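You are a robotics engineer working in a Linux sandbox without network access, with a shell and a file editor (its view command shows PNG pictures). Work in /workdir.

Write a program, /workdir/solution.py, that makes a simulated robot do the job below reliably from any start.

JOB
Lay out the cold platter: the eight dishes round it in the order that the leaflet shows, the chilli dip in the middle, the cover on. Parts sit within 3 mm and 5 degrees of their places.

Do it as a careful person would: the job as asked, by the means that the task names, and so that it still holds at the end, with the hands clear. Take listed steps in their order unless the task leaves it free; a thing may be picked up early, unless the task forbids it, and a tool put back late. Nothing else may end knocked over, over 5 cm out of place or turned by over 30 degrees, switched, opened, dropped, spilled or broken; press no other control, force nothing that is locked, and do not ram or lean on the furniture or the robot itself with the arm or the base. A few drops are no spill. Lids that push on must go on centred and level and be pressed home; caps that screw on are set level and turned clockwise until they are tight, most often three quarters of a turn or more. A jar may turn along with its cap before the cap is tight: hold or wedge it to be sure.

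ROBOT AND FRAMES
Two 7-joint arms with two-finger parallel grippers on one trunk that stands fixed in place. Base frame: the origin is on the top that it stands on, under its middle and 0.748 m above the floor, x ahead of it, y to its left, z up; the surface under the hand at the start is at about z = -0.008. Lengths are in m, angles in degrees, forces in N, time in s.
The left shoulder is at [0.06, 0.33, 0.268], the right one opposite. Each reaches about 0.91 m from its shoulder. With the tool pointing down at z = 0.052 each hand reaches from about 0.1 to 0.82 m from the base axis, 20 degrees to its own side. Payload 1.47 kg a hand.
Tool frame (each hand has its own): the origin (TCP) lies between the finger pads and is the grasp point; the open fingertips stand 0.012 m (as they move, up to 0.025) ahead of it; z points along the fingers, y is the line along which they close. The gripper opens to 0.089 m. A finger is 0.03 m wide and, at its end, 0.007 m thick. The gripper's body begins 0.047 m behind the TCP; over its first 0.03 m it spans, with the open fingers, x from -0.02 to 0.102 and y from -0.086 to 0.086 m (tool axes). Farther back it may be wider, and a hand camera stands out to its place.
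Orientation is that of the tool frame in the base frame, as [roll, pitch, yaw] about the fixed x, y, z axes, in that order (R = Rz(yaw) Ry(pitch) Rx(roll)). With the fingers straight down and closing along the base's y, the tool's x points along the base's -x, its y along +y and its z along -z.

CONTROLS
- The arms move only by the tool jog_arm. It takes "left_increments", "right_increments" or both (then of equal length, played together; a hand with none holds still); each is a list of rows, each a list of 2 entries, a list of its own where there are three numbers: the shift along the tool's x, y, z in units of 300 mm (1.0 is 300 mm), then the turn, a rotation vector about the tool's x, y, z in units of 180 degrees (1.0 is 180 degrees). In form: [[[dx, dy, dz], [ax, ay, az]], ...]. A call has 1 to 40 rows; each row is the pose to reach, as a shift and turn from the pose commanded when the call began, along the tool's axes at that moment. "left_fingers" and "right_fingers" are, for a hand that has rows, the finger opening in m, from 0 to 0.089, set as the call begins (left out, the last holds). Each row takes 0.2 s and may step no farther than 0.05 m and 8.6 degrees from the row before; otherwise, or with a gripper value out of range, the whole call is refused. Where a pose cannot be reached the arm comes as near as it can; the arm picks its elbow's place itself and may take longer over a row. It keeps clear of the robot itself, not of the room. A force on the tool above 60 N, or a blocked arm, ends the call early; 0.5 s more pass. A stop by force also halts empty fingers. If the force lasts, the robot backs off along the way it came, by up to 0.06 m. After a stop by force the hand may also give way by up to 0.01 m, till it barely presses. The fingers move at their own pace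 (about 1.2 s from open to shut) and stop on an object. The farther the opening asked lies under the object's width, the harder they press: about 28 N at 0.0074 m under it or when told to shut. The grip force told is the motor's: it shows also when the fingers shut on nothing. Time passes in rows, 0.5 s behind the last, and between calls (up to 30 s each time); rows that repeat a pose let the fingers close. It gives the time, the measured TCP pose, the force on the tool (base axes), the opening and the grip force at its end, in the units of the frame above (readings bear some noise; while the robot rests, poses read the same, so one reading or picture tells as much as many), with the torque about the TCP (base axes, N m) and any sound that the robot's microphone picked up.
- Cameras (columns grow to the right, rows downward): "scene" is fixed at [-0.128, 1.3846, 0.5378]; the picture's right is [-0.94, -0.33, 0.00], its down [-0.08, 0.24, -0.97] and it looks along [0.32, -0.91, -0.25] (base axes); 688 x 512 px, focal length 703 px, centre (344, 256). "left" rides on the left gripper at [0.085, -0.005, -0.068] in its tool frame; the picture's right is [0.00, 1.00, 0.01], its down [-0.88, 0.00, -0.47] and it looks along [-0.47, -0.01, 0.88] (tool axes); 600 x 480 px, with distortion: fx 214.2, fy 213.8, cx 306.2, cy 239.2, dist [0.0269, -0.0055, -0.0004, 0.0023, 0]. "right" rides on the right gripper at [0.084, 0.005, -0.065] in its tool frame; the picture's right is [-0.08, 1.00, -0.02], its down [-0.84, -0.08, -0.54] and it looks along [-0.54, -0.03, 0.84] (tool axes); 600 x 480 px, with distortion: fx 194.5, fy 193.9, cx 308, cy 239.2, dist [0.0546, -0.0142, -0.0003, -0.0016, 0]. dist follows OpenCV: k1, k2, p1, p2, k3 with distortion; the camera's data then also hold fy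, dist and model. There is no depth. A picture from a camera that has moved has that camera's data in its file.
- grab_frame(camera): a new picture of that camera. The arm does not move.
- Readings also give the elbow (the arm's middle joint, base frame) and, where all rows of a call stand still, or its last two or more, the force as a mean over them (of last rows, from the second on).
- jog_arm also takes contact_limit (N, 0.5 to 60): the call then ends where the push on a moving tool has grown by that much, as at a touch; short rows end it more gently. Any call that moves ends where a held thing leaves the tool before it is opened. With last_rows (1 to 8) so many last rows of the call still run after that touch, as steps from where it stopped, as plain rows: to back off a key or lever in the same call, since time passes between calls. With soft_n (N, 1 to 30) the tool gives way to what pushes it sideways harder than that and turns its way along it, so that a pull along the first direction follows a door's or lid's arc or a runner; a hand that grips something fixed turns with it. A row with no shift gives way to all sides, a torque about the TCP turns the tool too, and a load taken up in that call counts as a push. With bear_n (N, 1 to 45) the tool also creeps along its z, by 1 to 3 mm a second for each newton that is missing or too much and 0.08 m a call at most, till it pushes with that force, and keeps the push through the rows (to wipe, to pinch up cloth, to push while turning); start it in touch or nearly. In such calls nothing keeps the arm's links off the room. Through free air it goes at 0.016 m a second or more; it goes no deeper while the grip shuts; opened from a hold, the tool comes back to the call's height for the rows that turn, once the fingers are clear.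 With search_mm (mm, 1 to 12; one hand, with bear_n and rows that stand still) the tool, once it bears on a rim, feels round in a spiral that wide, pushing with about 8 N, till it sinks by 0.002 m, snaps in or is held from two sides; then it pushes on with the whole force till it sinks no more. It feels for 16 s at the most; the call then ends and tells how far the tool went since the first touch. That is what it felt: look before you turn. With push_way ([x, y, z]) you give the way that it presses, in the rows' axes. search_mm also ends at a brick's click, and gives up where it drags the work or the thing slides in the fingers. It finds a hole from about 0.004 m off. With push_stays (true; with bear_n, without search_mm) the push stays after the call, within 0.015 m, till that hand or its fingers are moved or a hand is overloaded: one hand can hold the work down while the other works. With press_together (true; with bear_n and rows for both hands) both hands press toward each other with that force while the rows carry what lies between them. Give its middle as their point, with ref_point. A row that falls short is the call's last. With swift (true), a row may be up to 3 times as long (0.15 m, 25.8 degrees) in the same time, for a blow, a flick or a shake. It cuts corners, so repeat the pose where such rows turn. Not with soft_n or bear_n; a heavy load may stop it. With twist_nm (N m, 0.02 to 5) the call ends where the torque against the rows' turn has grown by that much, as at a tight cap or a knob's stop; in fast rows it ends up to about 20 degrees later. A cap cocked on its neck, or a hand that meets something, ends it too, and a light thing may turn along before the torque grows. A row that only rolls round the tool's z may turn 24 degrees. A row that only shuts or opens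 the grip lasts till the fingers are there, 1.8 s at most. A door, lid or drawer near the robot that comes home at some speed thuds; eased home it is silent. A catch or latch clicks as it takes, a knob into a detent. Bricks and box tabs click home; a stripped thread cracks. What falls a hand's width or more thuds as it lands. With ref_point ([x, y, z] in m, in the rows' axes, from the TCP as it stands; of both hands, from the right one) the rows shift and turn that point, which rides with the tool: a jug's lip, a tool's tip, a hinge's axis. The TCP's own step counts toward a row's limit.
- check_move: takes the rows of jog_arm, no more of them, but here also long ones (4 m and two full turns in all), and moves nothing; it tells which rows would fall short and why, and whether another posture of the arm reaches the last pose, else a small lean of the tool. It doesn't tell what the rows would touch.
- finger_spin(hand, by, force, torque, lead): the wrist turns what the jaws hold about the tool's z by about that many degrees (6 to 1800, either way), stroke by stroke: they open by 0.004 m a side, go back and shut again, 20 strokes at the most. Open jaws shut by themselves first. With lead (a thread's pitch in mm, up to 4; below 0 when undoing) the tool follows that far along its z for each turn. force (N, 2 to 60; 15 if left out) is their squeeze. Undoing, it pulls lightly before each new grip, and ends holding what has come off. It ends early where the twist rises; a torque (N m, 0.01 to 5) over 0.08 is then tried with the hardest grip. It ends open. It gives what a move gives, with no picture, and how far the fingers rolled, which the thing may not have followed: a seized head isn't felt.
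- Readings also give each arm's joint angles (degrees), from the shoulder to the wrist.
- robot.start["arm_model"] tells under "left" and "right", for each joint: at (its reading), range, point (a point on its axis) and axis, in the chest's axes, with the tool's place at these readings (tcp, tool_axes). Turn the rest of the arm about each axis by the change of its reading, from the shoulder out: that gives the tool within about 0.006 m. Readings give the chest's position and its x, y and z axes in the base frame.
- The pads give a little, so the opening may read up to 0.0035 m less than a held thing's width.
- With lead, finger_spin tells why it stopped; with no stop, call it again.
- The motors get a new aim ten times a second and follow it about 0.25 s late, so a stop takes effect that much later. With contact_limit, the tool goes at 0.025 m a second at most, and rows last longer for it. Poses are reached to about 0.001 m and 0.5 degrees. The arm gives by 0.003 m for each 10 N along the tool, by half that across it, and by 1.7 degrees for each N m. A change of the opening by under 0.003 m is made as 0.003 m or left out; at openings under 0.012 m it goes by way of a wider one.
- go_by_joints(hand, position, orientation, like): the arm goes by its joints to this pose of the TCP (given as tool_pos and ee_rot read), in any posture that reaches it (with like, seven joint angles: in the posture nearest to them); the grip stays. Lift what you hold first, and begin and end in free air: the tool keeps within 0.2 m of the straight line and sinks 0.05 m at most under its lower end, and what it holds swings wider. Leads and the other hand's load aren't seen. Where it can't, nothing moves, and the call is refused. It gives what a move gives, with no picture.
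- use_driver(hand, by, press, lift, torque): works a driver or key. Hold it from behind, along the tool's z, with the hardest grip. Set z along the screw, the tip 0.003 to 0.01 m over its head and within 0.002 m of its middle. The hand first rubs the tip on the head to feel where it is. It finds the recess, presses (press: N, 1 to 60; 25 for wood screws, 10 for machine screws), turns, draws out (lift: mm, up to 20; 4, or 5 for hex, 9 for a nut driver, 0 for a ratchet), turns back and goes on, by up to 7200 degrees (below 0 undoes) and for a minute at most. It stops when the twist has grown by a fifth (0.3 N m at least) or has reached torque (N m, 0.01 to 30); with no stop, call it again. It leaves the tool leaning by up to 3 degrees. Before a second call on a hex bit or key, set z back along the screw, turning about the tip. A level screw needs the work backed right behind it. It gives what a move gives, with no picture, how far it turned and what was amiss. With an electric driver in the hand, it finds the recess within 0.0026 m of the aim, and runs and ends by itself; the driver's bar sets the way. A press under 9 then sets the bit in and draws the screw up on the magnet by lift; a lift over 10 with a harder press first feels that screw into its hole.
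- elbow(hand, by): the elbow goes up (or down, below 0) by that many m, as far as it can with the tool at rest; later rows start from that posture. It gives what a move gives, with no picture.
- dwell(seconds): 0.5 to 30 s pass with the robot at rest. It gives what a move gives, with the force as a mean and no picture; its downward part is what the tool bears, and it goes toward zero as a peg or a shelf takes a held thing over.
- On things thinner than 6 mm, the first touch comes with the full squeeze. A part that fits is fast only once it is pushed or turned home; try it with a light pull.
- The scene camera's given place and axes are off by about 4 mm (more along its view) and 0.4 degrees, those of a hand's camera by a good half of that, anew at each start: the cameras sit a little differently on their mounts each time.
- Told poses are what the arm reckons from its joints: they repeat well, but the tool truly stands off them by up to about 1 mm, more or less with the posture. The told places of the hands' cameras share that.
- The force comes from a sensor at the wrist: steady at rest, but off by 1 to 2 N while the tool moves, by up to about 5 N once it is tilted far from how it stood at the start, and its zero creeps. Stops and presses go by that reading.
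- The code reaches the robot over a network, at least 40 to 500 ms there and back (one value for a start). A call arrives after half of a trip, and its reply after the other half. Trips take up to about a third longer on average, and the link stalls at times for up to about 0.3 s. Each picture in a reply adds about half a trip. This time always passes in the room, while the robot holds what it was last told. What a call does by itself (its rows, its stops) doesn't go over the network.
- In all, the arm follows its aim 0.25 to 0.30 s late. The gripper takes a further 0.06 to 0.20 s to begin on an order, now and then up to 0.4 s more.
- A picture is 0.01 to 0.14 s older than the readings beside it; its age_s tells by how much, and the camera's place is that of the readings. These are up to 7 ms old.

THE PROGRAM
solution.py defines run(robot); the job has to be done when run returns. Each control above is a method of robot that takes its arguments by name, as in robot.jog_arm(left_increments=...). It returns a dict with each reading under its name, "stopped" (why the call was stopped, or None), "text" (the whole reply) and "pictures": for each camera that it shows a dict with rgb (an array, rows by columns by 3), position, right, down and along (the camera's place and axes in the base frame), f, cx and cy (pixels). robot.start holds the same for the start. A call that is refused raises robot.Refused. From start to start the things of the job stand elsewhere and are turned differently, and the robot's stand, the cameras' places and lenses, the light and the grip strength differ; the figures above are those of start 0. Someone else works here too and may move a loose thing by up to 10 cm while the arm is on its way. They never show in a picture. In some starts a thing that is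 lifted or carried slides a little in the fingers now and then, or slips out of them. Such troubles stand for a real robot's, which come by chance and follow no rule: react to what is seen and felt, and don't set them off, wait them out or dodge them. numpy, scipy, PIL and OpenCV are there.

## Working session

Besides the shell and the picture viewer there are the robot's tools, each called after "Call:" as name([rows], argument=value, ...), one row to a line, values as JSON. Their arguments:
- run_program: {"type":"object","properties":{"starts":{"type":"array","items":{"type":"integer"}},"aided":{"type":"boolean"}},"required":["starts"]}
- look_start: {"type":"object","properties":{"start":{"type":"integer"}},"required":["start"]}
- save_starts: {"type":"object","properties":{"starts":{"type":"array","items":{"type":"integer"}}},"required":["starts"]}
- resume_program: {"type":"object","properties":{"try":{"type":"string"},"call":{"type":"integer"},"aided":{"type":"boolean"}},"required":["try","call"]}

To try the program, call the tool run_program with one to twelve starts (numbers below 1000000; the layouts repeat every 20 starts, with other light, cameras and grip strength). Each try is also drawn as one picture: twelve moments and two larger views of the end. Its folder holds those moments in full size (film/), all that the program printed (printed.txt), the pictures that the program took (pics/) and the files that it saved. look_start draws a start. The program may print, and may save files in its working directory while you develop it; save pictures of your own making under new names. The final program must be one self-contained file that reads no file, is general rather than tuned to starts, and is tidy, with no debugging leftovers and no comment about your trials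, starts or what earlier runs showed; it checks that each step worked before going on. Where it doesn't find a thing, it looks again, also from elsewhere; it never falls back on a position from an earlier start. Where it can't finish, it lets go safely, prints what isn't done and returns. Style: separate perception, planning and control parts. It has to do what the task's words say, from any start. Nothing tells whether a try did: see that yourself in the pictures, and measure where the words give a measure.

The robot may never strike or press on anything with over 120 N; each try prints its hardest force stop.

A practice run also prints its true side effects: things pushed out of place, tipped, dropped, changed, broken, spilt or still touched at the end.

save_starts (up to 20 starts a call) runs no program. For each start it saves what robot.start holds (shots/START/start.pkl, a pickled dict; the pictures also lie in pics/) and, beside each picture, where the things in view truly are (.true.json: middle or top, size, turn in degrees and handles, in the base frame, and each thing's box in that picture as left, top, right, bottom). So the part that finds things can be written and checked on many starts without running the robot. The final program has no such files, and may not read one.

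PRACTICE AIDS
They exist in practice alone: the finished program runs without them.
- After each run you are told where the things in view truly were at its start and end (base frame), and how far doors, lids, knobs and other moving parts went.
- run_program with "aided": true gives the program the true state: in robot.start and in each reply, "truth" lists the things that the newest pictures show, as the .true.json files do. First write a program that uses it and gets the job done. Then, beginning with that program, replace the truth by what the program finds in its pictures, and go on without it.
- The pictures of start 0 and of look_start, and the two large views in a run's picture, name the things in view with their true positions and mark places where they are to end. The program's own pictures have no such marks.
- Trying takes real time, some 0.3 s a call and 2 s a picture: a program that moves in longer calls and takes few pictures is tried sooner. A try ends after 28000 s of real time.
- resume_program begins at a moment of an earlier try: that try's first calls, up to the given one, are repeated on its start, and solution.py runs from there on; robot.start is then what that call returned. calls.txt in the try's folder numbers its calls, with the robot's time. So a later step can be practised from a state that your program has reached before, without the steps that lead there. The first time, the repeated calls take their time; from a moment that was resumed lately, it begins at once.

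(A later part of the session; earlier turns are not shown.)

```bash
cd /workdir && cat src/c2_find.py src/c3_scene.py
```

```text
# =============================================================================
# Perception: finding things
# =============================================================================

SCAN_STEP = 0.002       # between the places that a scan tries
SCAN_LAYER = 0.004      # between the planes that it looks at
SCAN_DIRECTIONS = 16


def line_responses(view, line, plane, hidden, slack):
    """For each direction, a map of how much a level plane's points look like the line running that way."""
    pixels = view.project(plane)
    image, shown = sample(view.channel(line.channel), pixels), view.shows(pixels, hidden)
    falls = []
    for x, y, _ in circle((line.width / 2 + 0.002) / (SCAN_STEP / 2), 0, SCAN_DIRECTIONS):
        beside = cv2.warpAffine(image, np.array([[1, 0, -y], [0, 1, -x]]), image.shape, borderMode=cv2.BORDER_REPLICATE)
        falls.append((image - beside) / (np.abs(image - beside) + line.contrast) * shown)
    if line.width:
        falls = [(fall + falls[index - SCAN_DIRECTIONS // 2]) / 2 for index, fall in enumerate(falls)]
    kernel = np.ones((2 * slack + 1, 2 * slack + 1), np.uint8)
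    return [(100 * cv2.dilate(fall, kernel)[::2, ::2]).astype(np.int16) for fall in falls]


def scan(view, shape, poses, reach, count, blockers=(), slack=1):
    """Slide each of the poses, which lie at one place, over the table; give those that suit the view best."""
    centre = apply(poses[0], shape.middle)
    margin, size = int(shape.radius / SCAN_STEP) + 8, 2 * int(reach / SCAN_STEP) + 1
    axis = (np.arange(2 * (size + 2 * margin)) / 2 - margin - size // 2) * SCAN_STEP
    plane = grid(axis + centre[0], axis + centre[1], [0]).reshape(len(axis), len(axis), 3)
    ray = (centre - view.eye) / (centre - view.eye)[2]
    first_layer, responses = apply(poses[0], shape.top)[2], {}
    best, chosen = np.zeros((size, size), np.float32), np.zeros((size, size), int)
    for index, pose in enumerate(poses):
        total, places = np.zeros((size, size), np.int16), 1
        for line in shape.scan_lines(apply(inverse(pose), view.eye)):
            line = line.moved(pose)
            layers = ((line.points[:, 2] - first_layer) / SCAN_LAYER).round() * SCAN_LAYER + first_layer
            flat = line.points + np.outer(layers - line.points[:, 2], ray) - centre
            along = line.along - np.outer(line.along[:, 2], ray)
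            directions = ((np.arctan2(-along[:, 0], along[:, 1])) * SCAN_DIRECTIONS / (2 * np.pi)).round().astype(int)
            cells = (flat[:, :2] / SCAN_STEP).round().astype(int).clip(-margin, margin) + margin
            for (x, y), layer, direction in zip(cells.tolist(), layers.tolist(), directions.tolist()):
                kind = line.channel, line.width, layer
                if kind not in responses:
                    hidden = view.gripper | view.silhouette(blockers)
                    responses[kind] = line_responses(view, line, plane + UP * layer, hidden, slack)
                total += responses[kind][direction][x:x + size, y:y + size]
            places += len(cells)
        scores = total * np.float32(0.01 / places)
        chosen[scores > best] = index
        np.maximum(best, scores, out=best)
    fits = []
    for _ in range(count):
        x, y = np.unravel_index(best.argmax(), best.shape)
        slide = np.array([x - size // 2, y - size // 2, 0]) * SCAN_STEP
        fits.append(Fit(shifted(poses[chosen[x, y]], slide), float(best[x, y])))
        cv2.circle(best, (int(y), int(x)), 7, -1.0, -1)
    return fits


def dark_spots(view, sizes, count):
    """Pixels at the middles of the darkest round patches, for each of the given sizes in pixels."""
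    darkness = -np.log(view.channel("white") + 0.05)
    spots = []
    for size in sizes:
        depth = cv2.GaussianBlur(darkness, (0, 0), size / 3) - cv2.GaussianBlur(darkness, (0, 0), size / 1.5)
        peaks = (depth == cv2.dilate(depth, np.ones((size, size), np.uint8))) & (view.gripper == 0)
        rows, columns = np.nonzero(peaks)
        spots.append(np.column_stack([columns, rows])[np.argsort(-depth[peaks])[:count]])
    return np.vstack(spots)


def best_of(fits):
    return max(fits, key=lambda fit: fit.score * min(max(fit.shares) / 0.5, 1.0), default=Fit(np.eye(4)))


def find_bare_platter(view, centre, reach):
    """The empty platter, whose size isn't known yet: one of unit scale floats at the height that makes up for it."""
    platter, fits = Platter(1.0), []
    for scale in np.linspace(0.88, 1.12, 7):
        floating = centre + (view.eye - centre) * (1 - 1 / scale)
        fits += scan(view, platter, [level_pose(floating, yaw) for yaw in platter.yaws], reach, 1)
    fits.sort(key=lambda fit: -fit.score)
    return best_of(fit_pose([view], platter, fit.pose, (0.005, 0.005, 0.012, 0.5, 0.5, 3)) for fit in fits[:2])


def find_leaflet(view, table):
    """The leaflet, by the pattern of its dark pictures on the white sheet."""
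    leaflet = Leaflet()
    ink = np.array([leaflet.on_picture(picture, circle(0.7, 0, 10)) for picture in leaflet.PICTURES])
    paper = np.array([leaflet.on_picture(picture, circle(1.3, 0, 10)) for picture in leaflet.PICTURES])
    spots = view.on_plane(dark_spots(view, (12, 20, 34, 56), 15), table + leaflet.top[2])
    spots = spots[np.linalg.norm(spots - view.eye, axis=1) < 0.8]
    brightness = np.log(cv2.GaussianBlur(view.channel("white"), (0, 0), 1.0) + 0.05)
    guesses = []
    for spot, yaw, picture in itertools.product(spots, leaflet.yaws, ink[:2].mean(axis=1)):
        pose = level_pose(spot, yaw) @ make_pose(-picture)
        if unit(view.eye - spot) @ (pose @ leaflet.SHEET)[:3, 2] > 0.25:
            inner, outer = view.project(apply(pose, ink)), view.project(apply(pose, paper))
            contrast = np.clip(sample(brightness, outer) - sample(brightness, inner), -0.6, 0.6)
            guesses.append((np.mean(contrast * view.shows(inner) * view.shows(outer)), pose))
    guesses.sort(key=lambda guess: -guess[0])
    return best_of(fit_pose([view], leaflet, pose, (0.012, 0.012, 0.003, 0, 0, 4)) for _, pose in guesses[:4])


def find_standing(views, shape, centres, reach, count, least):
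    """Up to count pieces of a shape that stand about level, near one of the centres and at about its height."""
    fits = []
    for view, centre in itertools.product(views, centres):
        for guess in scan(view, shape, [level_pose(centre, yaw) for yaw in shape.yaws], reach, 2 * count + 2):
            known = any(level_distance(guess.pose, fit.pose) < 0.02 and fit.score > 0.65 for fit in fits)
            if guess.score > 0.35 and not known:
                near = fit_pose([view], shape, guess.pose, (0.005, 0.005, 0.008, 7, 7, 5))
                if near.score > least:
                    fits.append(fit_pose(views, shape, near.pose, (0.003, 0.003, 0.005, 5, 5, 2)))
    lowest, apart = min(centre[2] for centre in centres) - 0.014, []
    for fit in sorted(fits, key=lambda fit: -fit.score):
        sound = fit.score > least and fit.good_views() >= min(len(views), 2) and fit.pose[2, 3] > lowest
        # A piece's edges also give weaker fits that float over it; only a strong fit may lie on top of another.
        room = 0.025 if fit.score > 0.62 else 0.05
        if sound and all(np.linalg.norm(fit.pose[:3, 3] - other.pose[:3, 3]) > room for other in apart):
            apart.append(fit)
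    return apart[:count]


def find_tipped(views, shape, centre, reach, blockers):
    """A piece that leans or lies on its side near a centre."""
    poses = []
    for tilt, way, yaw in itertools.product(range(18, 100, 18), range(0, 360, 20), shape.yaws[::3]):
        pose = make_pose(centre, tilt * heading(way)) @ level_pose(-shape.middle, yaw)
        poses.append(shifted(pose, UP * (centre[2] - apply(pose, shape.body)[:, 2].min())))
    fits = [fit_pose([view], shape, guess.pose, (0.006, 0.006, 0.008, 12, 12, 10))
            for view in views for guess in scan(view, shape, poses, reach, 6, blockers, slack=2)]
    fits.sort(key=lambda fit: -fit.score * fit.shares[0])
    return best_of(fit_pose(views, shape, fit.pose, (0.005, 0.005, 0.008, 8, 8, 4)) for fit in fits[:6])


def calibrate(views, fits, table=None, scale=None):
    """A camera's true place on its mount, from its views of the bare platter and a unit platter's fits in them.

    Gives the camera's correction, the platter's pose and scale (unless they are given) and the misfit in pixels.
    """
    marks, yaw = [], yaw_of(fits[0].pose)
    for view, fit in zip(views, fits):
        pose = fit.pose @ level_pose((0, 0, 0), 45 * round(wrap(yaw - yaw_of(fit.pose)) / 45))
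        marks += [(edges, *edges.peaks(0, 2)) for edges in shape_edges(view, Platter(1.0), pose, 4)[0]]
    place = np.mean([fit.pose[:3, 3] for fit in fits], axis=0)

    def unpack(x):
        pose = level_pose(place + 0.05 * x[6:9], yaw + 10 * x[9])
        return (make_pose(x[:3] * (0.001, 0.001, 0.0025), 0.125 * x[3:6]),
                pose if table is None else at_height(pose, table), scale or 1 + 0.3 * x[10])

    def residuals(x):
        correction, pose, size = unpack(x)
        sized = pose @ np.diag([size, size, size, 1])
        return np.concatenate([(edges.offsets(sized, edges.view.told @ correction) - offsets) * heights
                               for edges, offsets, heights in marks] + [x])

    result = least_squares(residuals, least_squares(residuals, np.zeros(11)).x, loss="soft_l1", f_scale=0.3)
    return *unpack(result.x), float(np.percentile(np.abs(result.fun), 92))


# =============================================================================
# Perception: telling the foods apart, and keeping track of the things on the table
# =============================================================================

FOODS = {
    "roast pork": (0.80, 0.21, 0.19), "cucumber": (0.28, 0.57, 0.18), "tofu": (0.98, 0.97, 0.92),
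    "carrot": (1.00, 0.55, 0.27), "black fungus": (0.22, 0.20, 0.18), "pickled radish": (0.90, 0.78, 0.20),
    "peanut": (0.58, 0.31, 0.14), "red cabbage": (0.50, 0.21, 0.49),
}
LEAFLET_FIT, FAIR_FIT, CLEAR_FIT = 0.35, 0.42, 0.5      # scores from which a fit is believed


def colour_at(views, points):
    colours = []
    for view in views:
        pixels = view.project(points)
        colours.append(sample(view.rgb, pixels[None])[0][view.shows(pixels)])
    colours = np.vstack(colours)
    return np.median(colours, axis=0) + 0.01 if len(colours) else np.ones(3)


def food_colour(views, dish, pose):
    """The colour of what a dish holds, against its white rim."""
    return colour_at(views, apply(pose, dish.food)) / colour_at(views, apply(pose, dish.rim.points))


def colour_gaps(colours, others, weight):
    """How unlike each of the colours is to each of the others: by hue and, with that weight, by brightness."""
    def traits(rgb):
        rgb = np.array(list(rgb))
        value = rgb.max(axis=1, keepdims=True)
        chroma = rgb @ [[1, 0], [-0.5, 0.866], [-0.5, -0.866]] / value
        hue = chroma / np.hypot(np.linalg.norm(chroma, axis=1, keepdims=True), 0.25)
        return np.hstack([hue, weight * np.log(value)])

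    return np.sum((traits(colours)[:, None] - traits(others)) ** 2, axis=2)


def name_foods(colours):
    """The names of the eight foods, in the order of their colours; None if these aren't the eight."""
    gaps = colour_gaps(colours, FOODS.values(), 0.35)
    rows, columns = linear_sum_assignment(gaps)
    return [list(FOODS)[column] for column in columns] if gaps[rows, columns].mean() < 0.3 else None


def read_order(view, leaflet):
    """The foods on the leaflet's picture from above, clockwise from its top; None if the view doesn't show them."""
    angles, radii = grid(np.linspace(-12, 12, 7), np.linspace(0.52, 0.8, 7)).T
    patches = [heading(90 - 45 * index + angles) * radii[:, None] for index in range(8)] + [circle(1.25, 0, 30)]
    *foods, paper = [apply(leaflet.pose, leaflet.shape.on_picture(Leaflet.PLAN, patch)) for patch in patches]
    if not view.shows(view.project(np.vstack(foods))).all():
        return None
    return name_foods([colour_at([view], points) / colour_at([view], paper) for points in foods])


@dataclass(eq=False)
class Thing:
    name: str
    shape: Shape
    pose: np.ndarray = None     # where it was last seen
    home: np.ndarray = None     # where its middle was at first
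    colour: np.ndarray = None
    seat: np.ndarray = None     # its place, in the platter's frame
    seated: bool = False
    least_room: float = 0.002   # that a finger needs beside it

    def body(self):
        return apply(self.pose, self.shape.body)

    def middle(self):
        return apply(self.pose, self.shape.middle)


class Scene:
    """What is known about the things on the table."""

    def __init__(self):
        self.table = 0.0
        self.leaflet = Thing("leaflet", Leaflet())
        self.platter = Thing("platter", Platter(1.0))
        self.order = []
        self.dishes = []
        self.set_scale(1.0)

    def set_scale(self, scale):
        self.dish = Dish(scale)
        self.platter.shape = Platter(scale)
        self.pot = Thing("chilli dip", Pot(scale), seat=self.platter.shape.centre_seat)
        self.cover = Thing("cover", Cover(scale), seat=self.platter.shape.centre_seat)

    def pieces(self):
        """All that goes onto the platter, in the order of the steps."""
        return self.dishes + [self.pot, self.cover]

    def next_piece(self):
        return next((piece for piece in self.pieces() if not piece.seated), None)

    def obstacles(self, piece):
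        """Points on the surfaces of the other things."""
        return np.vstack([apply(thing.pose, thing.shape.surface) for thing in self.pieces() + [self.platter]
                          if thing is not piece])

    def neighbours(self, piece):
        """The pieces that stand within a finger's room of a piece, the nearest first."""
        gaps = {other: level_distance(other.pose, piece.pose) - other.shape.radius - piece.shape.radius
                for other in self.pieces() if other is not piece}
        return [other for other in sorted(gaps, key=gaps.get) if gaps[other] < 0.02]

    def intruders(self, piece):
        """The loose pieces that lie in the way at a piece's seat."""
        return [other for other in self.pieces() if other is not piece and not other.seated
                and level_distance(other.pose, self.platter.pose @ piece.seat) < other.shape.radius]

    def on_table(self, point, height=0.0):
        return np.array([point[0], point[1], self.table + height])

    def in_seat(self, piece):
        error = inverse(self.platter.pose @ piece.seat) @ piece.pose
        shift = apply(error, piece.shape.top) - piece.shape.top
        return (np.hypot(*shift[:2]) < 0.0025 and abs(shift[2]) < 0.003 and tilt_of(error) < 3.5
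                and (piece.shape.round or abs(yaw_of(error)) < 3.5))

    def track_platter(self, views, blockers=()):
        """Find the platter, with the pieces that sit in it, where it was or else round about."""
        shape, pose = self.platter.shape, at_height(self.platter.pose, self.table)
        riders = [piece for piece in self.pieces() if piece.seated]
        shape.load = [(piece.shape, piece.seat) for piece in riders if piece is not self.cover]
        spread = (0.005, 0.005, 0.0006, 0, 0, 2)
        fit = fit_pose(views, shape, pose, spread, blockers)
        if fit.score < CLEAR_FIT:
            poses = [pose @ level_pose((0, 0, 0), yaw) for yaw in shape.yaws]
            fit = best_of([fit] + [fit_pose(views, shape, guess.pose, spread, blockers)
                                   for view in views for guess in scan(view, shape, poses, 0.14, 3, blockers)])
        found = fit.score > FAIR_FIT and max(fit.shares) > 0.2
        if found:
            for thing in riders + [self.platter]:
                thing.pose = fit.pose @ inverse(self.platter.pose) @ thing.pose
        return found

    def track(self, piece, views, shift=0.003, turn=2):
        """Find a piece close to where it was."""
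        fit = fit_pose(views, piece.shape, piece.pose, (shift, shift, 0.004, turn, turn, turn))
        found = fit.score > FAIR_FIT and fit.good_views() >= min(len(views), 2)
        if found:
            piece.pose = fit.pose
        return found

    def unlikeness(self, views, pose):
        """For each known dish, how much less it looks like the dish at a pose than the best match does."""
        gaps = colour_gaps([food_colour(views, self.dish, pose)], [dish.colour for dish in self.dishes], 0.7)[0]
        return dict(zip(self.dishes, gaps - gaps.min()))

    def confirm(self, piece, views):
        """Whether the views show a piece, and no other, in its seat."""
        return (self.track(piece, views) and self.in_seat(piece)
                and (piece not in self.dishes or self.unlikeness(views, piece.pose)[piece] < 0.05))

    def take_stock(self, views, centre):
        """Find and name the dishes; tell the middle of those in sight, if any are."""
        fits = find_standing(views, self.dish, [self.on_table(centre, 0.004)], 0.26, len(FOODS), CLEAR_FIT)
        if len(fits) == len(FOODS):
            colours = [food_colour(views, self.dish, fit.pose) for fit in fits]
            self.dishes = [Thing(name, self.dish, fit.pose, colour=colour)
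                           for name, fit, colour in zip(name_foods(colours) or (), fits, colours)]
        return np.mean([fit.pose[:3, 3] for fit in fits], axis=0) if fits else None

    def find_single(self, piece, views, centre, heights=(0.004,)):
        """Find the pot or the cover near a centre."""
        fits = find_standing(views, piece.shape, [self.on_table(centre, z) for z in heights], 0.22, 1, FAIR_FIT)
        if fits:
            piece.pose = fits[0].pose
        return bool(fits)

    def find_dishes(self, views, centre, heights):
        """Find the known dishes near a centre, and tell which they are."""
        centres = [self.on_table(centre, z) for z in heights]
        fits = find_standing(views, self.dish, centres, 0.18, len(FOODS), FAIR_FIT)
        if not fits:
            return []
        gaps = np.array([[gap + min(level_distance(fit.pose, dish.pose), 0.05) + 0.1 * (1 - fit.score)
                          for dish, gap in self.unlikeness(views, fit.pose).items()] for fit in fits])
        pairs = [(fits[row], self.dishes[column]) for row, column in zip(*linear_sum_assignment(gaps.clip(max=0.14)))
                 if gaps[row, column] < 0.14]
        for fit, dish in pairs:
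            dish.pose = fit.pose
        return [dish for _, dish in pairs]

    def find_again(self, piece, views, centre):
        """Bring all that lies round a centre up to date, and tell whether a piece is among it."""
        heights = (0.004, 0.02, 0.035)
        if level_distance(make_pose(centre), self.platter.pose) < 0.25:
            self.track_platter(views)
        found = self.find_dishes(views, centre, heights)
        for single in {self.pot, piece} - set(self.dishes):
            if self.find_single(single, views, centre, heights) or self.track(single, views):
                found.append(single)
        if piece not in found:
            blockers = [] if piece is self.cover else [thing.body() for thing in found]
            fit = find_tipped(views, piece.shape, self.on_table(centre, 0.005), 0.13, blockers)
            taken = any(np.linalg.norm(fit.pose[:3, 3] - thing.pose[:3, 3]) < 0.02
                        for thing in found if thing.shape is piece.shape)
            if taken or fit.score < FAIR_FIT:
                return False
            piece.pose = fit.pose
        piece.seated = self.in_seat(piece)
        return True

    def free_spots(self, piece, views, spots):
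        """Those of the spots where the table or the tray looks bare, with room for a piece and the fingers."""
        room = piece.shape.radius + 0.025
        obstacles = self.obstacles(piece)[:, :2]
        patch = np.array([circle(r, 0, 24) for r in np.arange(0, piece.shape.radius + 0.012, 0.004)])
        free = []
        for spot in spots:
            if np.linalg.norm(obstacles - spot[:2], axis=1).min() > room:
                for view in views:
                    pixels = view.project(spot + patch)
                    steps = np.abs(np.diff(np.log(sample(view.rgb, pixels) + 0.1), axis=0))
                    if view.shows(pixels).all() and steps.max() < 0.12:
                        free.append(spot)
                        break
        return free
```

```bash
cd /workdir && cat src/d_planning.py src/e_control.py
```

```text
# =============================================================================
# Planning
# =============================================================================

DOWN = make_pose(turn=(180, 0, 0))      # turns an upright frame into a tool that points down, and back
WRIST = np.array([0, 0, -0.247])        # in the tool frame, like the boxes that hold the palm and the camera
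HAND_BOXES = (((-0.04, -0.08, -0.25), (0.04, 0.08, -0.047)), ((0.0, -0.045, -0.13), (0.12, 0.045, -0.047)))
HAND_POINTS = np.vstack([grid(*np.linspace(low, high, 4).T) for low, high in HAND_BOXES] + gripper_parts(0.089))
WIDEST_OPENING = 0.089
MOST_LEAN = 50.0        # of the tool from the vertical
MOST_STRAIN = 2.5       # at which an arm is still sure to reach a pose
TRAVEL_HEIGHT = 0.125   # of an empty hand over the table
CARRY_CLEARANCE = 0.012


def pointing_down(position, yaw):
    return level_pose(position, yaw) @ DOWN


@dataclass(frozen=True)
class Arm:
    """What an arm can reach with its elbow up."""
    name: str
    shoulder: tuple     # projected onto the base's plane

    def side(self):
        return np.sign(self.shoulder[1])

    def radius(self, point):
        return float(np.hypot(*(point - self.shoulder)[:2]))

    def bearing(self, point):
        return azimuth(point - self.shoulder)

    def from_bases(self, point):
        """The level ways to a point from the other arm's base and from this one's."""
        return (point - np.multiply(self.shoulder, [(1, -1, 1), (1, 1, 1)])) * (1, 1, 0)

    def base_gaps(self, point):
        return np.linalg.norm(self.from_bases(point), axis=1)

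    def off_bases(self, point, gaps):
        """The shift that a point needs to keep such gaps to the two bases."""
        return np.maximum(gaps - self.base_gaps(point), 0) @ unit(self.from_bases(point))

    def twist(self, tool):
        """The tool's turn from the middle of the last joint's range."""
        return wrap(yaw_of(tool @ DOWN) - self.bearing(apply(tool, WRIST)))

    def tool_at(self, bearing, radius, height, twist):
        return pointing_down(self.shoulder + radius * heading(bearing) + UP * height, bearing + twist)

    def posture(self, tool):
        """Rough joint angles for a tool pose."""
        first, last = -self.side() * self.bearing(tool[:3, 3]), self.side() * self.twist(tool)
        return [float(angle) for angle in (first, -20, 0, 135, 0, 65, last)]

    def strain(self, tool):
        """How awkward a tool pose is; infinite if it is out of reach."""
        wrist = apply(tool, WRIST)
        radius, nearest_base = self.radius(wrist), self.base_gaps(wrist).min()
        if nearest_base < 0.185 or radius > 0.71:
            return np.inf
        own_base = np.linalg.norm((apply(tool, HAND_POINTS) - self.shoulder)[:, :2], axis=1).min()
        excesses = ((abs(self.twist(tool)) - 110) / 35, (0.225 - nearest_base) / 0.012, (radius - 0.67) / 0.03,
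                    (0.09 - own_base) / 0.006)
        return float(np.sum(np.maximum(excesses, 0))) + abs(self.twist(tool)) / 1000


def hits_leaflet(scene, points, margin=0.015):
    if scene.leaflet.pose is None:
        return False
    local, faces = apply(inverse(scene.leaflet.pose), points), scene.leaflet.shape.faces
    return bool(np.any(np.all(local @ faces[:, :3].T + faces[:, 3] < margin, axis=1)))


def view_pose(arm, mount, scene, eye, yaw):
    """A pose in easy reach that brings the camera close to the given place and turn."""
    bearing = arm.bearing(eye)
    tool = pointing_down(eye, bearing + np.clip(wrap(yaw - bearing), -125, 125)) @ make_pose(-mount[:3, 3])
    place = tool[:3, 3] + arm.off_bases(tool[:3, 3], 0.25)
    radius = min(arm.radius(place), 0.68 - 0.35 * place[2])
    tool = arm.tool_at(arm.bearing(place), radius, place[2], np.clip(arm.twist(tool), -125, 125))
    while hits_leaflet(scene, apply(tool, HAND_POINTS), 0.03):
        tool = shifted(tool, UP * 0.02)
    return tool


def line_to(start, end, step):
    """Evenly spaced poses from one to another."""
    shift, turn = end[:3, 3] - start[:3, 3], turn_of(inverse(start) @ end)
    count = int(max(np.linalg.norm(shift) / step, np.linalg.norm(turn) / 7.5)) + 1
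    return [shifted(start, share * shift) @ make_pose(turn=share * turn) for share in np.arange(1, count + 1) / count]


def sweep(arm, start, twist, end, pull):
    """Poses from one to another that keep off the arms' bases and turn the last joint within its range.

    twist is that at the start, not wrapped; pull draws the middle of the way toward the shoulder.
    """
    ends = np.array([start[:3, 3], end[:3, 3]])
    yaws = [yaw_of(pose @ DOWN) for pose in (start, end)]
    leans = np.array([turn_of(level_pose((0, 0, 0), -yaw) @ pose @ DOWN) for pose, yaw in zip((start, end), yaws)])
    change = wrap(arm.twist(end) - twist)
    if abs(twist + change) > 185 and abs(change) > 20:
        change = arm.twist(end) - twist
    turn = change + wrap(yaws[1] - yaws[0] - change)
    gaps = np.minimum(np.minimum(*map(arm.base_gaps, ends)), 0.27)

    def pose_at(share):
        place = (1 - share, share) @ ends
        place -= pull * np.sin(np.pi * share) * heading(arm.bearing(place))
        place += arm.off_bases(place, gaps)
        return level_pose(place, yaws[0] + share * turn) @ make_pose(turn=(1 - share, share) @ leans) @ DOWN

    places = [pose_at(share)[:3, 3] for share in np.linspace(0, 1, 13)]
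    length = 12 * np.linalg.norm(np.diff(places, axis=0), axis=1).max()
    count = int(max(length / 0.04, (abs(turn) + np.linalg.norm(leans[1] - leans[0])) / 7.8)) + 1
    return [pose_at(share) for share in np.arange(1, count + 1) / count]


def route(arm, scene, start, twist, end, height, load=np.zeros((0, 3))):
    """Poses that rise to a height, and go across to above the end, clear of the leaflet."""
    points = np.vstack([HAND_POINTS, load])
    for rise, pull in itertools.product(np.arange(0, 0.3, 0.03), (0, 0.04, 0.08)):
        first, last = (at_height(pose, max(pose[2, 3], height + rise)) for pose in (start, end))
        across = sweep(arm, first, twist, last, pull)
        if not any(hits_leaflet(scene, apply(pose, points), 0.008) for pose in across[:-1]):
            break
    return (line_to(start, first, 0.04) if first[2, 3] > start[2, 3] + 0.002 else []) + across


def empty_route(arm, scene, start, twist, end, gap=0.25):
    """Poses that take an empty hand over everything to the end. While it is high it keeps a gap to the bases."""
    height = scene.table + TRAVEL_HEIGHT
    first, last = (shifted(at_height(pose, max(pose[2, 3], height)), arm.off_bases(apply(pose, WRIST), gap))
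                   for pose in (start, end))
    across = route(arm, scene, first, twist, last, height)
    return line_to(start, first, 0.04) + across + line_to(across[-1], end, 0.025)


def carry_height(arm, scene, piece, start, end, load):
    """The tool's height at which a load, given in the tool frame, clears what stands along its way."""
    way = np.array([pose[:2, 3] for pose in [start] + sweep(arm, start, arm.twist(start), end, 0)])
    obstacles = scene.obstacles(piece)
    near = np.linalg.norm(obstacles[:, None, :2] - way, axis=2).min(axis=1) < piece.shape.radius + 0.03
    top = max(obstacles[near, 2].max(initial=-1), scene.table + 0.005 + scene.dish.height)
    return top + CARRY_CLEARANCE + max(pose[2, 3] - apply(pose, load)[:, 2].min() for pose in (start, end))


def finger_room(scene, tool, width, obstacles):
    """How far each finger can open from a grip; not at all if the hand doesn't fit there."""
    lowest = apply(tool, np.vstack(gripper_parts(width) + [HAND_POINTS]))[:, 2].min()
    local = apply(inverse(tool), obstacles)
    if (lowest < scene.table + 0.007 or hits_leaflet(scene, apply(tool, HAND_POINTS), 0)
            or any(np.all((local > low) & (local < high), axis=1).any() for low, high in HAND_BOXES)):
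        return np.zeros(2)
    behind_tip = tip_reach(width) - local[:, 2]
    thickness = np.interp(behind_tip, (0.01, 0.0105, 0.04, 0.065), (0.007, 0.013, 0.017, 0.035))
    gaps = np.abs(local[:, 1]) - width / 2 - thickness
    lane = (np.abs(local[:, 0]) < 0.0165) & (behind_tip > -0.0015)
    return np.array([gaps[lane & (side * local[:, 1] > width / 2 - 0.002)].min(initial=1.0) for side in (1, -1)])


def obstacles_near(scene, piece):
    obstacles = scene.obstacles(piece)
    return obstacles[np.linalg.norm(obstacles - piece.middle(), axis=1) < 0.17]


@dataclass(eq=False)
class Grip:
    hold: Hold
    pitch: float        # of the tool about the line along which the fingers close; 0 is from the piece's top
    tool: np.ndarray    # in the piece's frame
    slack: np.ndarray   # between the piece and each finger before they close
    cost: float


def best_grip(scene, piece, hold, pitch, obstacles):
    """The firmest way to take a piece at a hold that the things round it leave room for, or None."""
    grips = []
    beyond = 0.01 * abs(np.sin(np.radians(pitch)))      # leaning fingertips reach past the hold
    for higher, aside in grid(np.arange(0, 0.006 + beyond / 4, 0.0025), (0, 0.003, -0.003, 0.006, -0.006)):
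        deeper = beyond - higher - tip_reach(hold.width)
        tool = hold.frame @ DOWN @ make_pose(turn=(0, pitch, 0)) @ make_pose((aside, 0, deeper))
        room = finger_room(scene, piece.pose @ tool, hold.width, obstacles)
        if room.min() > piece.least_room:
            slack = np.minimum(room / 2, min(0.006, (WIDEST_OPENING - hold.width) / 2))
            cramped = max(0.004 - slack.min(), 0) / 0.001 + higher / 0.004 + abs(aside) / 0.005
            leaning = tilt_of(piece.pose @ tool @ DOWN) / 25 + abs(pitch) / 30
            grips.append(Grip(hold, pitch, tool, slack, cramped + leaning + (not hold.seats)))
            if not cramped:
                break
    return min(grips, key=lambda grip: grip.cost, default=None)


def grips_on(scene, piece, holds, pitches):
    obstacles = obstacles_near(scene, piece)
    grips = [best_grip(scene, piece, hold, pitch, obstacles) for hold, pitch in itertools.product(holds, pitches)
             if tilt_of(piece.pose @ hold.frame @ make_pose(turn=(0, -pitch, 0))) < MOST_LEAN]
    return [grip for grip in grips if grip]


@dataclass(eq=False)
class Move:
    piece: Thing
    arm: Arm
    grip: Grip
    end: np.ndarray     # the piece's pose: in the platter's frame if the move seats it, else in the base frame
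    seats: bool
    cost: float


def cheapest(moves):
    """The cheapest move of each arm and rough way of gripping, best first."""
    kinds = {}
    for move in sorted((move for move in moves if np.isfinite(move.cost)), key=lambda move: move.cost):
        kinds.setdefault((move.arm, round(yaw_of(move.grip.hold.frame) / 90), move.grip.pitch), move)
    return list(kinds.values())


def seating_grips(scene, piece):
    return grips_on(scene, piece, [hold for hold in piece.shape.holds if hold.seats], piece.shape.seating_pitches)


def seating_tools(shape):
    """A few tool poses, in a piece's frame, that stand for all the ways of seating it."""
    return [hold.frame @ DOWN for hold in shape.holds if hold.seats][::12 if shape.round else 1]


def seating_moves(scene, arms, piece, seat, grips):
    """Moves that take a piece straight to a seat."""
    moves = []
    for grip, arm in itertools.product(grips, arms):
        cost = grip.cost + arm.strain(piece.pose @ grip.tool)
        # A round piece goes in with the fingers square to the dishes' flat ends.
        for yaw in np.arange(0, 360, 45) - yaw_of(grip.hold.frame) if piece.shape.round else [0]:
            end = seat @ level_pose((0, 0, 0), yaw)
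            tool = scene.platter.pose @ end @ grip.tool
            if not hits_leaflet(scene, apply(tool, HAND_POINTS), 0):
                moves.append(Move(piece, arm, grip, end, True, cost + arm.strain(tool)))
    return cheapest(moves)


def spots_near(scene, piece):
    """Places round a piece's way to the platter, in front of the arms' bases."""
    way = np.linspace(scene.on_table(piece.home), scene.on_table(scene.platter.middle()), 9)
    spots = way[4] + grid(np.arange(-0.4, 0.4, 0.02), np.arange(-0.4, 0.4, 0.02), [0])
    near = np.linalg.norm(spots[:, None] - way, axis=2).min(axis=1) < 0.22 - piece.shape.radius
    return spots[near & (spots[:, 0] > 0.14)]


def aside_moves(scene, arms, piece, spots):
    """Moves that stand a piece on a free spot, upright and where an arm can take it on to its seat."""
    onward = [(arm, tool, arm.strain(scene.platter.pose @ piece.seat @ tool))
              for arm, tool in itertools.product(arms, seating_tools(piece.shape))]
    ends = [level_pose(spot, yaw) for spot in spots[::len(spots) // 16 + 1] for yaw in range(0, 360, 45)]
    later = [min(cost + arm.strain(end @ tool) for arm, tool, cost in onward) for end in ends]
    # The tool leans far only with its camera up; from a tilt of up to 40 degrees, a piece falls onto its base.
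    grips = grips_on(scene, piece, piece.shape.holds, range(-30, 91, 15))
    moves = []
    for arm in arms:
        costs = {grip: grip.cost + arm.strain(piece.pose @ grip.tool) for grip in grips}
        for grip in sorted((grip for grip in grips if np.isfinite(costs[grip])), key=costs.get)[:5]:
            tilt = grip.pitch - np.clip(grip.pitch, -15, MOST_LEAN)
            for end, onward_cost in zip(ends, later):
                end = end @ make_pose(turn=tilt * grip.hold.frame[:3, 1])
                end = shifted(end, UP * (scene.table - apply(end, piece.shape.body)[:, 2].min()))
                points = np.vstack([apply(grip.tool, HAND_POINTS), piece.shape.body])
                if not hits_leaflet(scene, apply(end, points), 0.03):
                    way = level_distance(end, piece.pose) / 0.2 + arm.strain(end @ grip.tool) + abs(tilt) / 10
                    moves.append(Move(piece, arm, grip, end, False, costs[grip] + way + onward_cost))
    return cheapest(moves)


def pocket_strain(scene, arms, platter):
    """How awkward the worst of the empty pockets is, with the platter at a pose."""
    def strain(dish):
        tools = [platter @ dish.seat @ tool for tool in seating_tools(dish.shape)]
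        return min((arm.strain(tool) for arm, tool in itertools.product(arms, tools)
                    if not hits_leaflet(scene, apply(tool, HAND_POINTS), 0)), default=np.inf)

    return max((strain(dish) for dish in scene.dishes if not dish.seated), default=0)


def platter_shift(scene, arms):
    """A short slide that brings the platter's empty pockets into reach; None if none is needed or helps."""
    platter = scene.platter
    if pocket_strain(scene, arms, platter.pose) < MOST_STRAIN:
        return None
    # The tray reaches a little beyond the places where the dishes stood at first.
    others = np.vstack([piece.body() for piece in scene.pieces() if not piece.seated] +
                       [dish.home + circle(dish.shape.radius + 0.025, 0, 24) for dish in scene.dishes])

    def cost(shift):
        pose, length = shifted(platter.pose, shift), np.linalg.norm(shift)
        strain = pocket_strain(scene, arms, pose)
        if strain > MOST_STRAIN - 0.5 or hits_leaflet(scene, apply(pose, platter.shape.body), 0.005):
            return np.inf
        gap = np.linalg.norm((others - pose[:3, 3])[:, :2], axis=1).min() - platter.shape.radius
        return strain + length / 0.02 + 2 * (length > 0.045) + max(0.015 - gap, 0) / 0.005

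    shift = min((length * heading(way) for length, way in grid(np.arange(0.02, 0.105, 0.01), range(0, 360, 15))),
                key=cost)
    return shift if np.isfinite(cost(shift)) else None


def assign_pockets(scene, arms):
    """Give the dishes their pockets. These are all alike, so the ring begins where the arms reach best."""
    scene.dishes.sort(key=lambda dish: scene.order.index(dish.name))
    grips = [seating_grips(scene, dish) for dish in scene.dishes]

    def cost(first):
        options = [seating_moves(scene, arms, dish, scene.platter.shape.pocket(first + index), grips[index])
                   for index, dish in enumerate(scene.dishes)]
        return sum(min(moves[0].cost, 6) ** 2 if moves else 36 for moves in options)

    first = min(range(len(scene.dishes)), key=cost)
    for index, dish in enumerate(scene.dishes):
        dish.seat = scene.platter.shape.pocket(first + index)


# =============================================================================
# Control
# =============================================================================

TOUCH_FORCE = 5.0
SLIDING_FORCE = 12.0    # more than the platter needs on a free table


class Setback(Exception):
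    """A step didn't work."""


class Slip(Setback):
    """A held piece left the fingers."""


class Hand:
    """One arm's controls and readings."""

    def __init__(self, robot, name):
        self.robot, self.name = robot, name
        self.read(robot.start)
        shoulder = np.add(robot.start["arm_model"][name]["point"][0], robot.start["chest position"])
        self.arm = Arm(name, tuple(shoulder * (1, 1, 0)))
        self.mount = inverse(self.tool) @ View.camera_pose(robot.start["pictures"][name])
        self.correction = np.eye(4)

    def call(self, control, **arguments):
        try:
            return control(**arguments)
        except self.robot.Refused as refusal:
            raise Setback(f"the {self.name} arm refused a move ({refusal})") from refusal

    def read(self, reply):
        self.tool = make_pose(reply[f"{self.name}_tool_pos"])
        self.tool[:3, :3] = Rotation.from_euler("xyz", reply[f"{self.name}_ee_rot"], degrees=True).as_matrix()
        self.opening = reply[f"{self.name}_gripper_width"]
        self.joints = reply[f"{self.name}_joint angles"]
        self.stopped = reply["stopped"] or ""

    def twist(self):
        """The arm's twist, counted on past half a turn as the last joint has it."""
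        joint = self.joints[6] * self.arm.side()
        return joint + wrap(self.arm.twist(self.tool) - joint)

    def elbow_is_up(self):
        return abs(self.joints[2]) < 35

    def is_at(self, pose):
        error = inverse(pose) @ self.tool
        return np.linalg.norm(error[:3, 3]) < 0.004 and np.linalg.norm(turn_of(error)) < 2.5

    def look(self):
        picture = self.robot.grab_frame(camera=self.name)["pictures"][self.name]
        return View(picture, self.mount, self.opening, self.correction)

    def rows(self, poses):
        steps = [inverse(self.tool) @ pose for pose in poses]
        return {f"{self.name}_increments": [[(step[:3, 3] / 0.3).tolist(), (turn_of(step) / 180).tolist()]
                                            for step in steps]}

    def can_follow(self, poses):
        fewer = poses[::-(len(poses) // 40 + 1)][::-1]
        return "fall short" not in self.call(self.robot.check_move, **self.rows(fewer))["text"]

    def follow(self, poses, opening=None, **options):
        """Run through poses, and tell whether the last was reached."""
        if opening is not None:
            options[f"{self.name}_fingers"] = float(np.clip(opening, 0, WIDEST_OPENING))
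        for first in range(0, len(poses), 40):
            part = poses[first:first + 40]
            self.read(self.call(self.robot.jog_arm, **self.rows(part), **options))
            if "left the tool" in self.stopped:
                raise Slip("it slipped out of the fingers")
            if self.stopped or not self.is_at(part[-1]):
                return False
        return True

    def go(self, pose, step=0.03, opening=None):
        return self.follow(line_to(self.tool, pose, step), opening)

    def feel_to(self, pose, step=0.003, force=TOUCH_FORCE):
        """Go slowly to a pose, and tell whether a touch ended that."""
        self.follow(line_to(self.tool, pose, step), contact_limit=force)
        return bool(self.stopped)

    def set_fingers(self, opening):
        self.follow([self.tool], opening)

    def withdraw(self, opening):
        """Open the fingers a little and draw them back."""
        self.set_fingers(opening)
        self.go(self.tool @ make_pose((0, 0, -0.055)), 0.012)

    def swing(self, pose):
        """Go by the joints to a pose, and arrive with the elbow up."""
        orientation = Rotation.from_matrix(pose[:3, :3]).as_euler("xyz", degrees=True)
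        self.read(self.call(self.robot.go_by_joints, hand=self.name, position=pose[:3, 3].tolist(),
                            orientation=orientation.tolist(), like=self.arm.posture(pose)))


class Pilot:
    """Steers both hands round the things on the table. One works while the other waits aside."""

    def __init__(self, robot, scene):
        self.scene = scene
        self.hands = {name: Hand(robot, name) for name in ("left", "right")}
        self.hand = self.hands["left"]
        self.arms = [hand.arm for hand in self.hands.values()]

    def travel(self, pose, opening=None):
        """Take the empty hand to a pose; if the arm falls short on its way, go wider round the bases."""
        hand = self.hand
        for gap in (0.25, 0.31):
            arrived = hand.follow(empty_route(hand.arm, self.scene, hand.tool, hand.twist(), pose, gap), opening)
            if arrived or hand.stopped:
                break
        return arrived

    def settle(self, bearing, radius, twist):
        """Bring the working arm's elbow up, in the free air near its shoulder."""
        hand, arm, place = self.hand, self.hand.arm, self.hand.tool[:3, 3]
        if place[2] < 0.24 or arm.radius(place) > 0.38:
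            self.travel(arm.tool_at(np.clip(arm.bearing(place), -55, 55), 0.3, 0.25, np.clip(hand.twist(), -110, 110)))
        hand.swing(arm.tool_at(bearing, radius, 0.25, twist))

    def park(self):
        self.settle(80 * self.hand.arm.side(), 0.34, 0)

    def take(self, arm, pose):
        """Make an arm the working one, ready to go to a pose."""
        change = arm != self.hand.arm
        if change:
            self.park()
            self.hand = self.hands[arm.name]
        if change or not self.hand.elbow_is_up():
            self.settle(np.clip(arm.bearing(pose[:3, 3]), -55, 55), 0.3, np.clip(arm.twist(pose), -110, 110))

    def arm_for(self, point):
        """The arm that is better placed to look at a point."""
        return min(self.arms, key=lambda arm: abs(arm.radius(point) - 0.4) + 0.08 * (arm != self.hand.arm))

    def look_from(self, arm, eye, yaw):
        pose = view_pose(arm, self.hands[arm.name].mount, self.scene, eye, yaw)
        self.take(arm, pose)
        self.travel(pose, WIDEST_OPENING)
        return self.hand.look()

    def look_round(self, centre, height=0.22, offset=(0.07, 0)):
        """Views of a centre from three sides. The camera stands off from it, backward and sideways, by the offset."""
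        arm, centre = self.arm_for(centre), self.scene.on_table(centre)
        yaws = arm.bearing(centre) + np.array([-110, 0, 110]) * (-1 if self.hand.twist() > 0 else 1)
        return [self.look_from(arm, apply(level_pose(centre, yaw), (*offset, height)), yaw) for yaw in yaws]

    def carry(self, piece, held, end):
        """Lift a held piece just clear of the others, take it to above where the tool is to end, and tell if it did."""
        hand, load = self.hand, apply(held, piece.shape.body)
        height = carry_height(hand.arm, self.scene, piece, hand.tool, end, load)
        if hand.tool[2, 3] < height - 0.002 and not hand.go(at_height(hand.tool, height), 0.015):
            return False
        return hand.follow(route(hand.arm, self.scene, hand.tool, hand.twist(), end, height, load))
```

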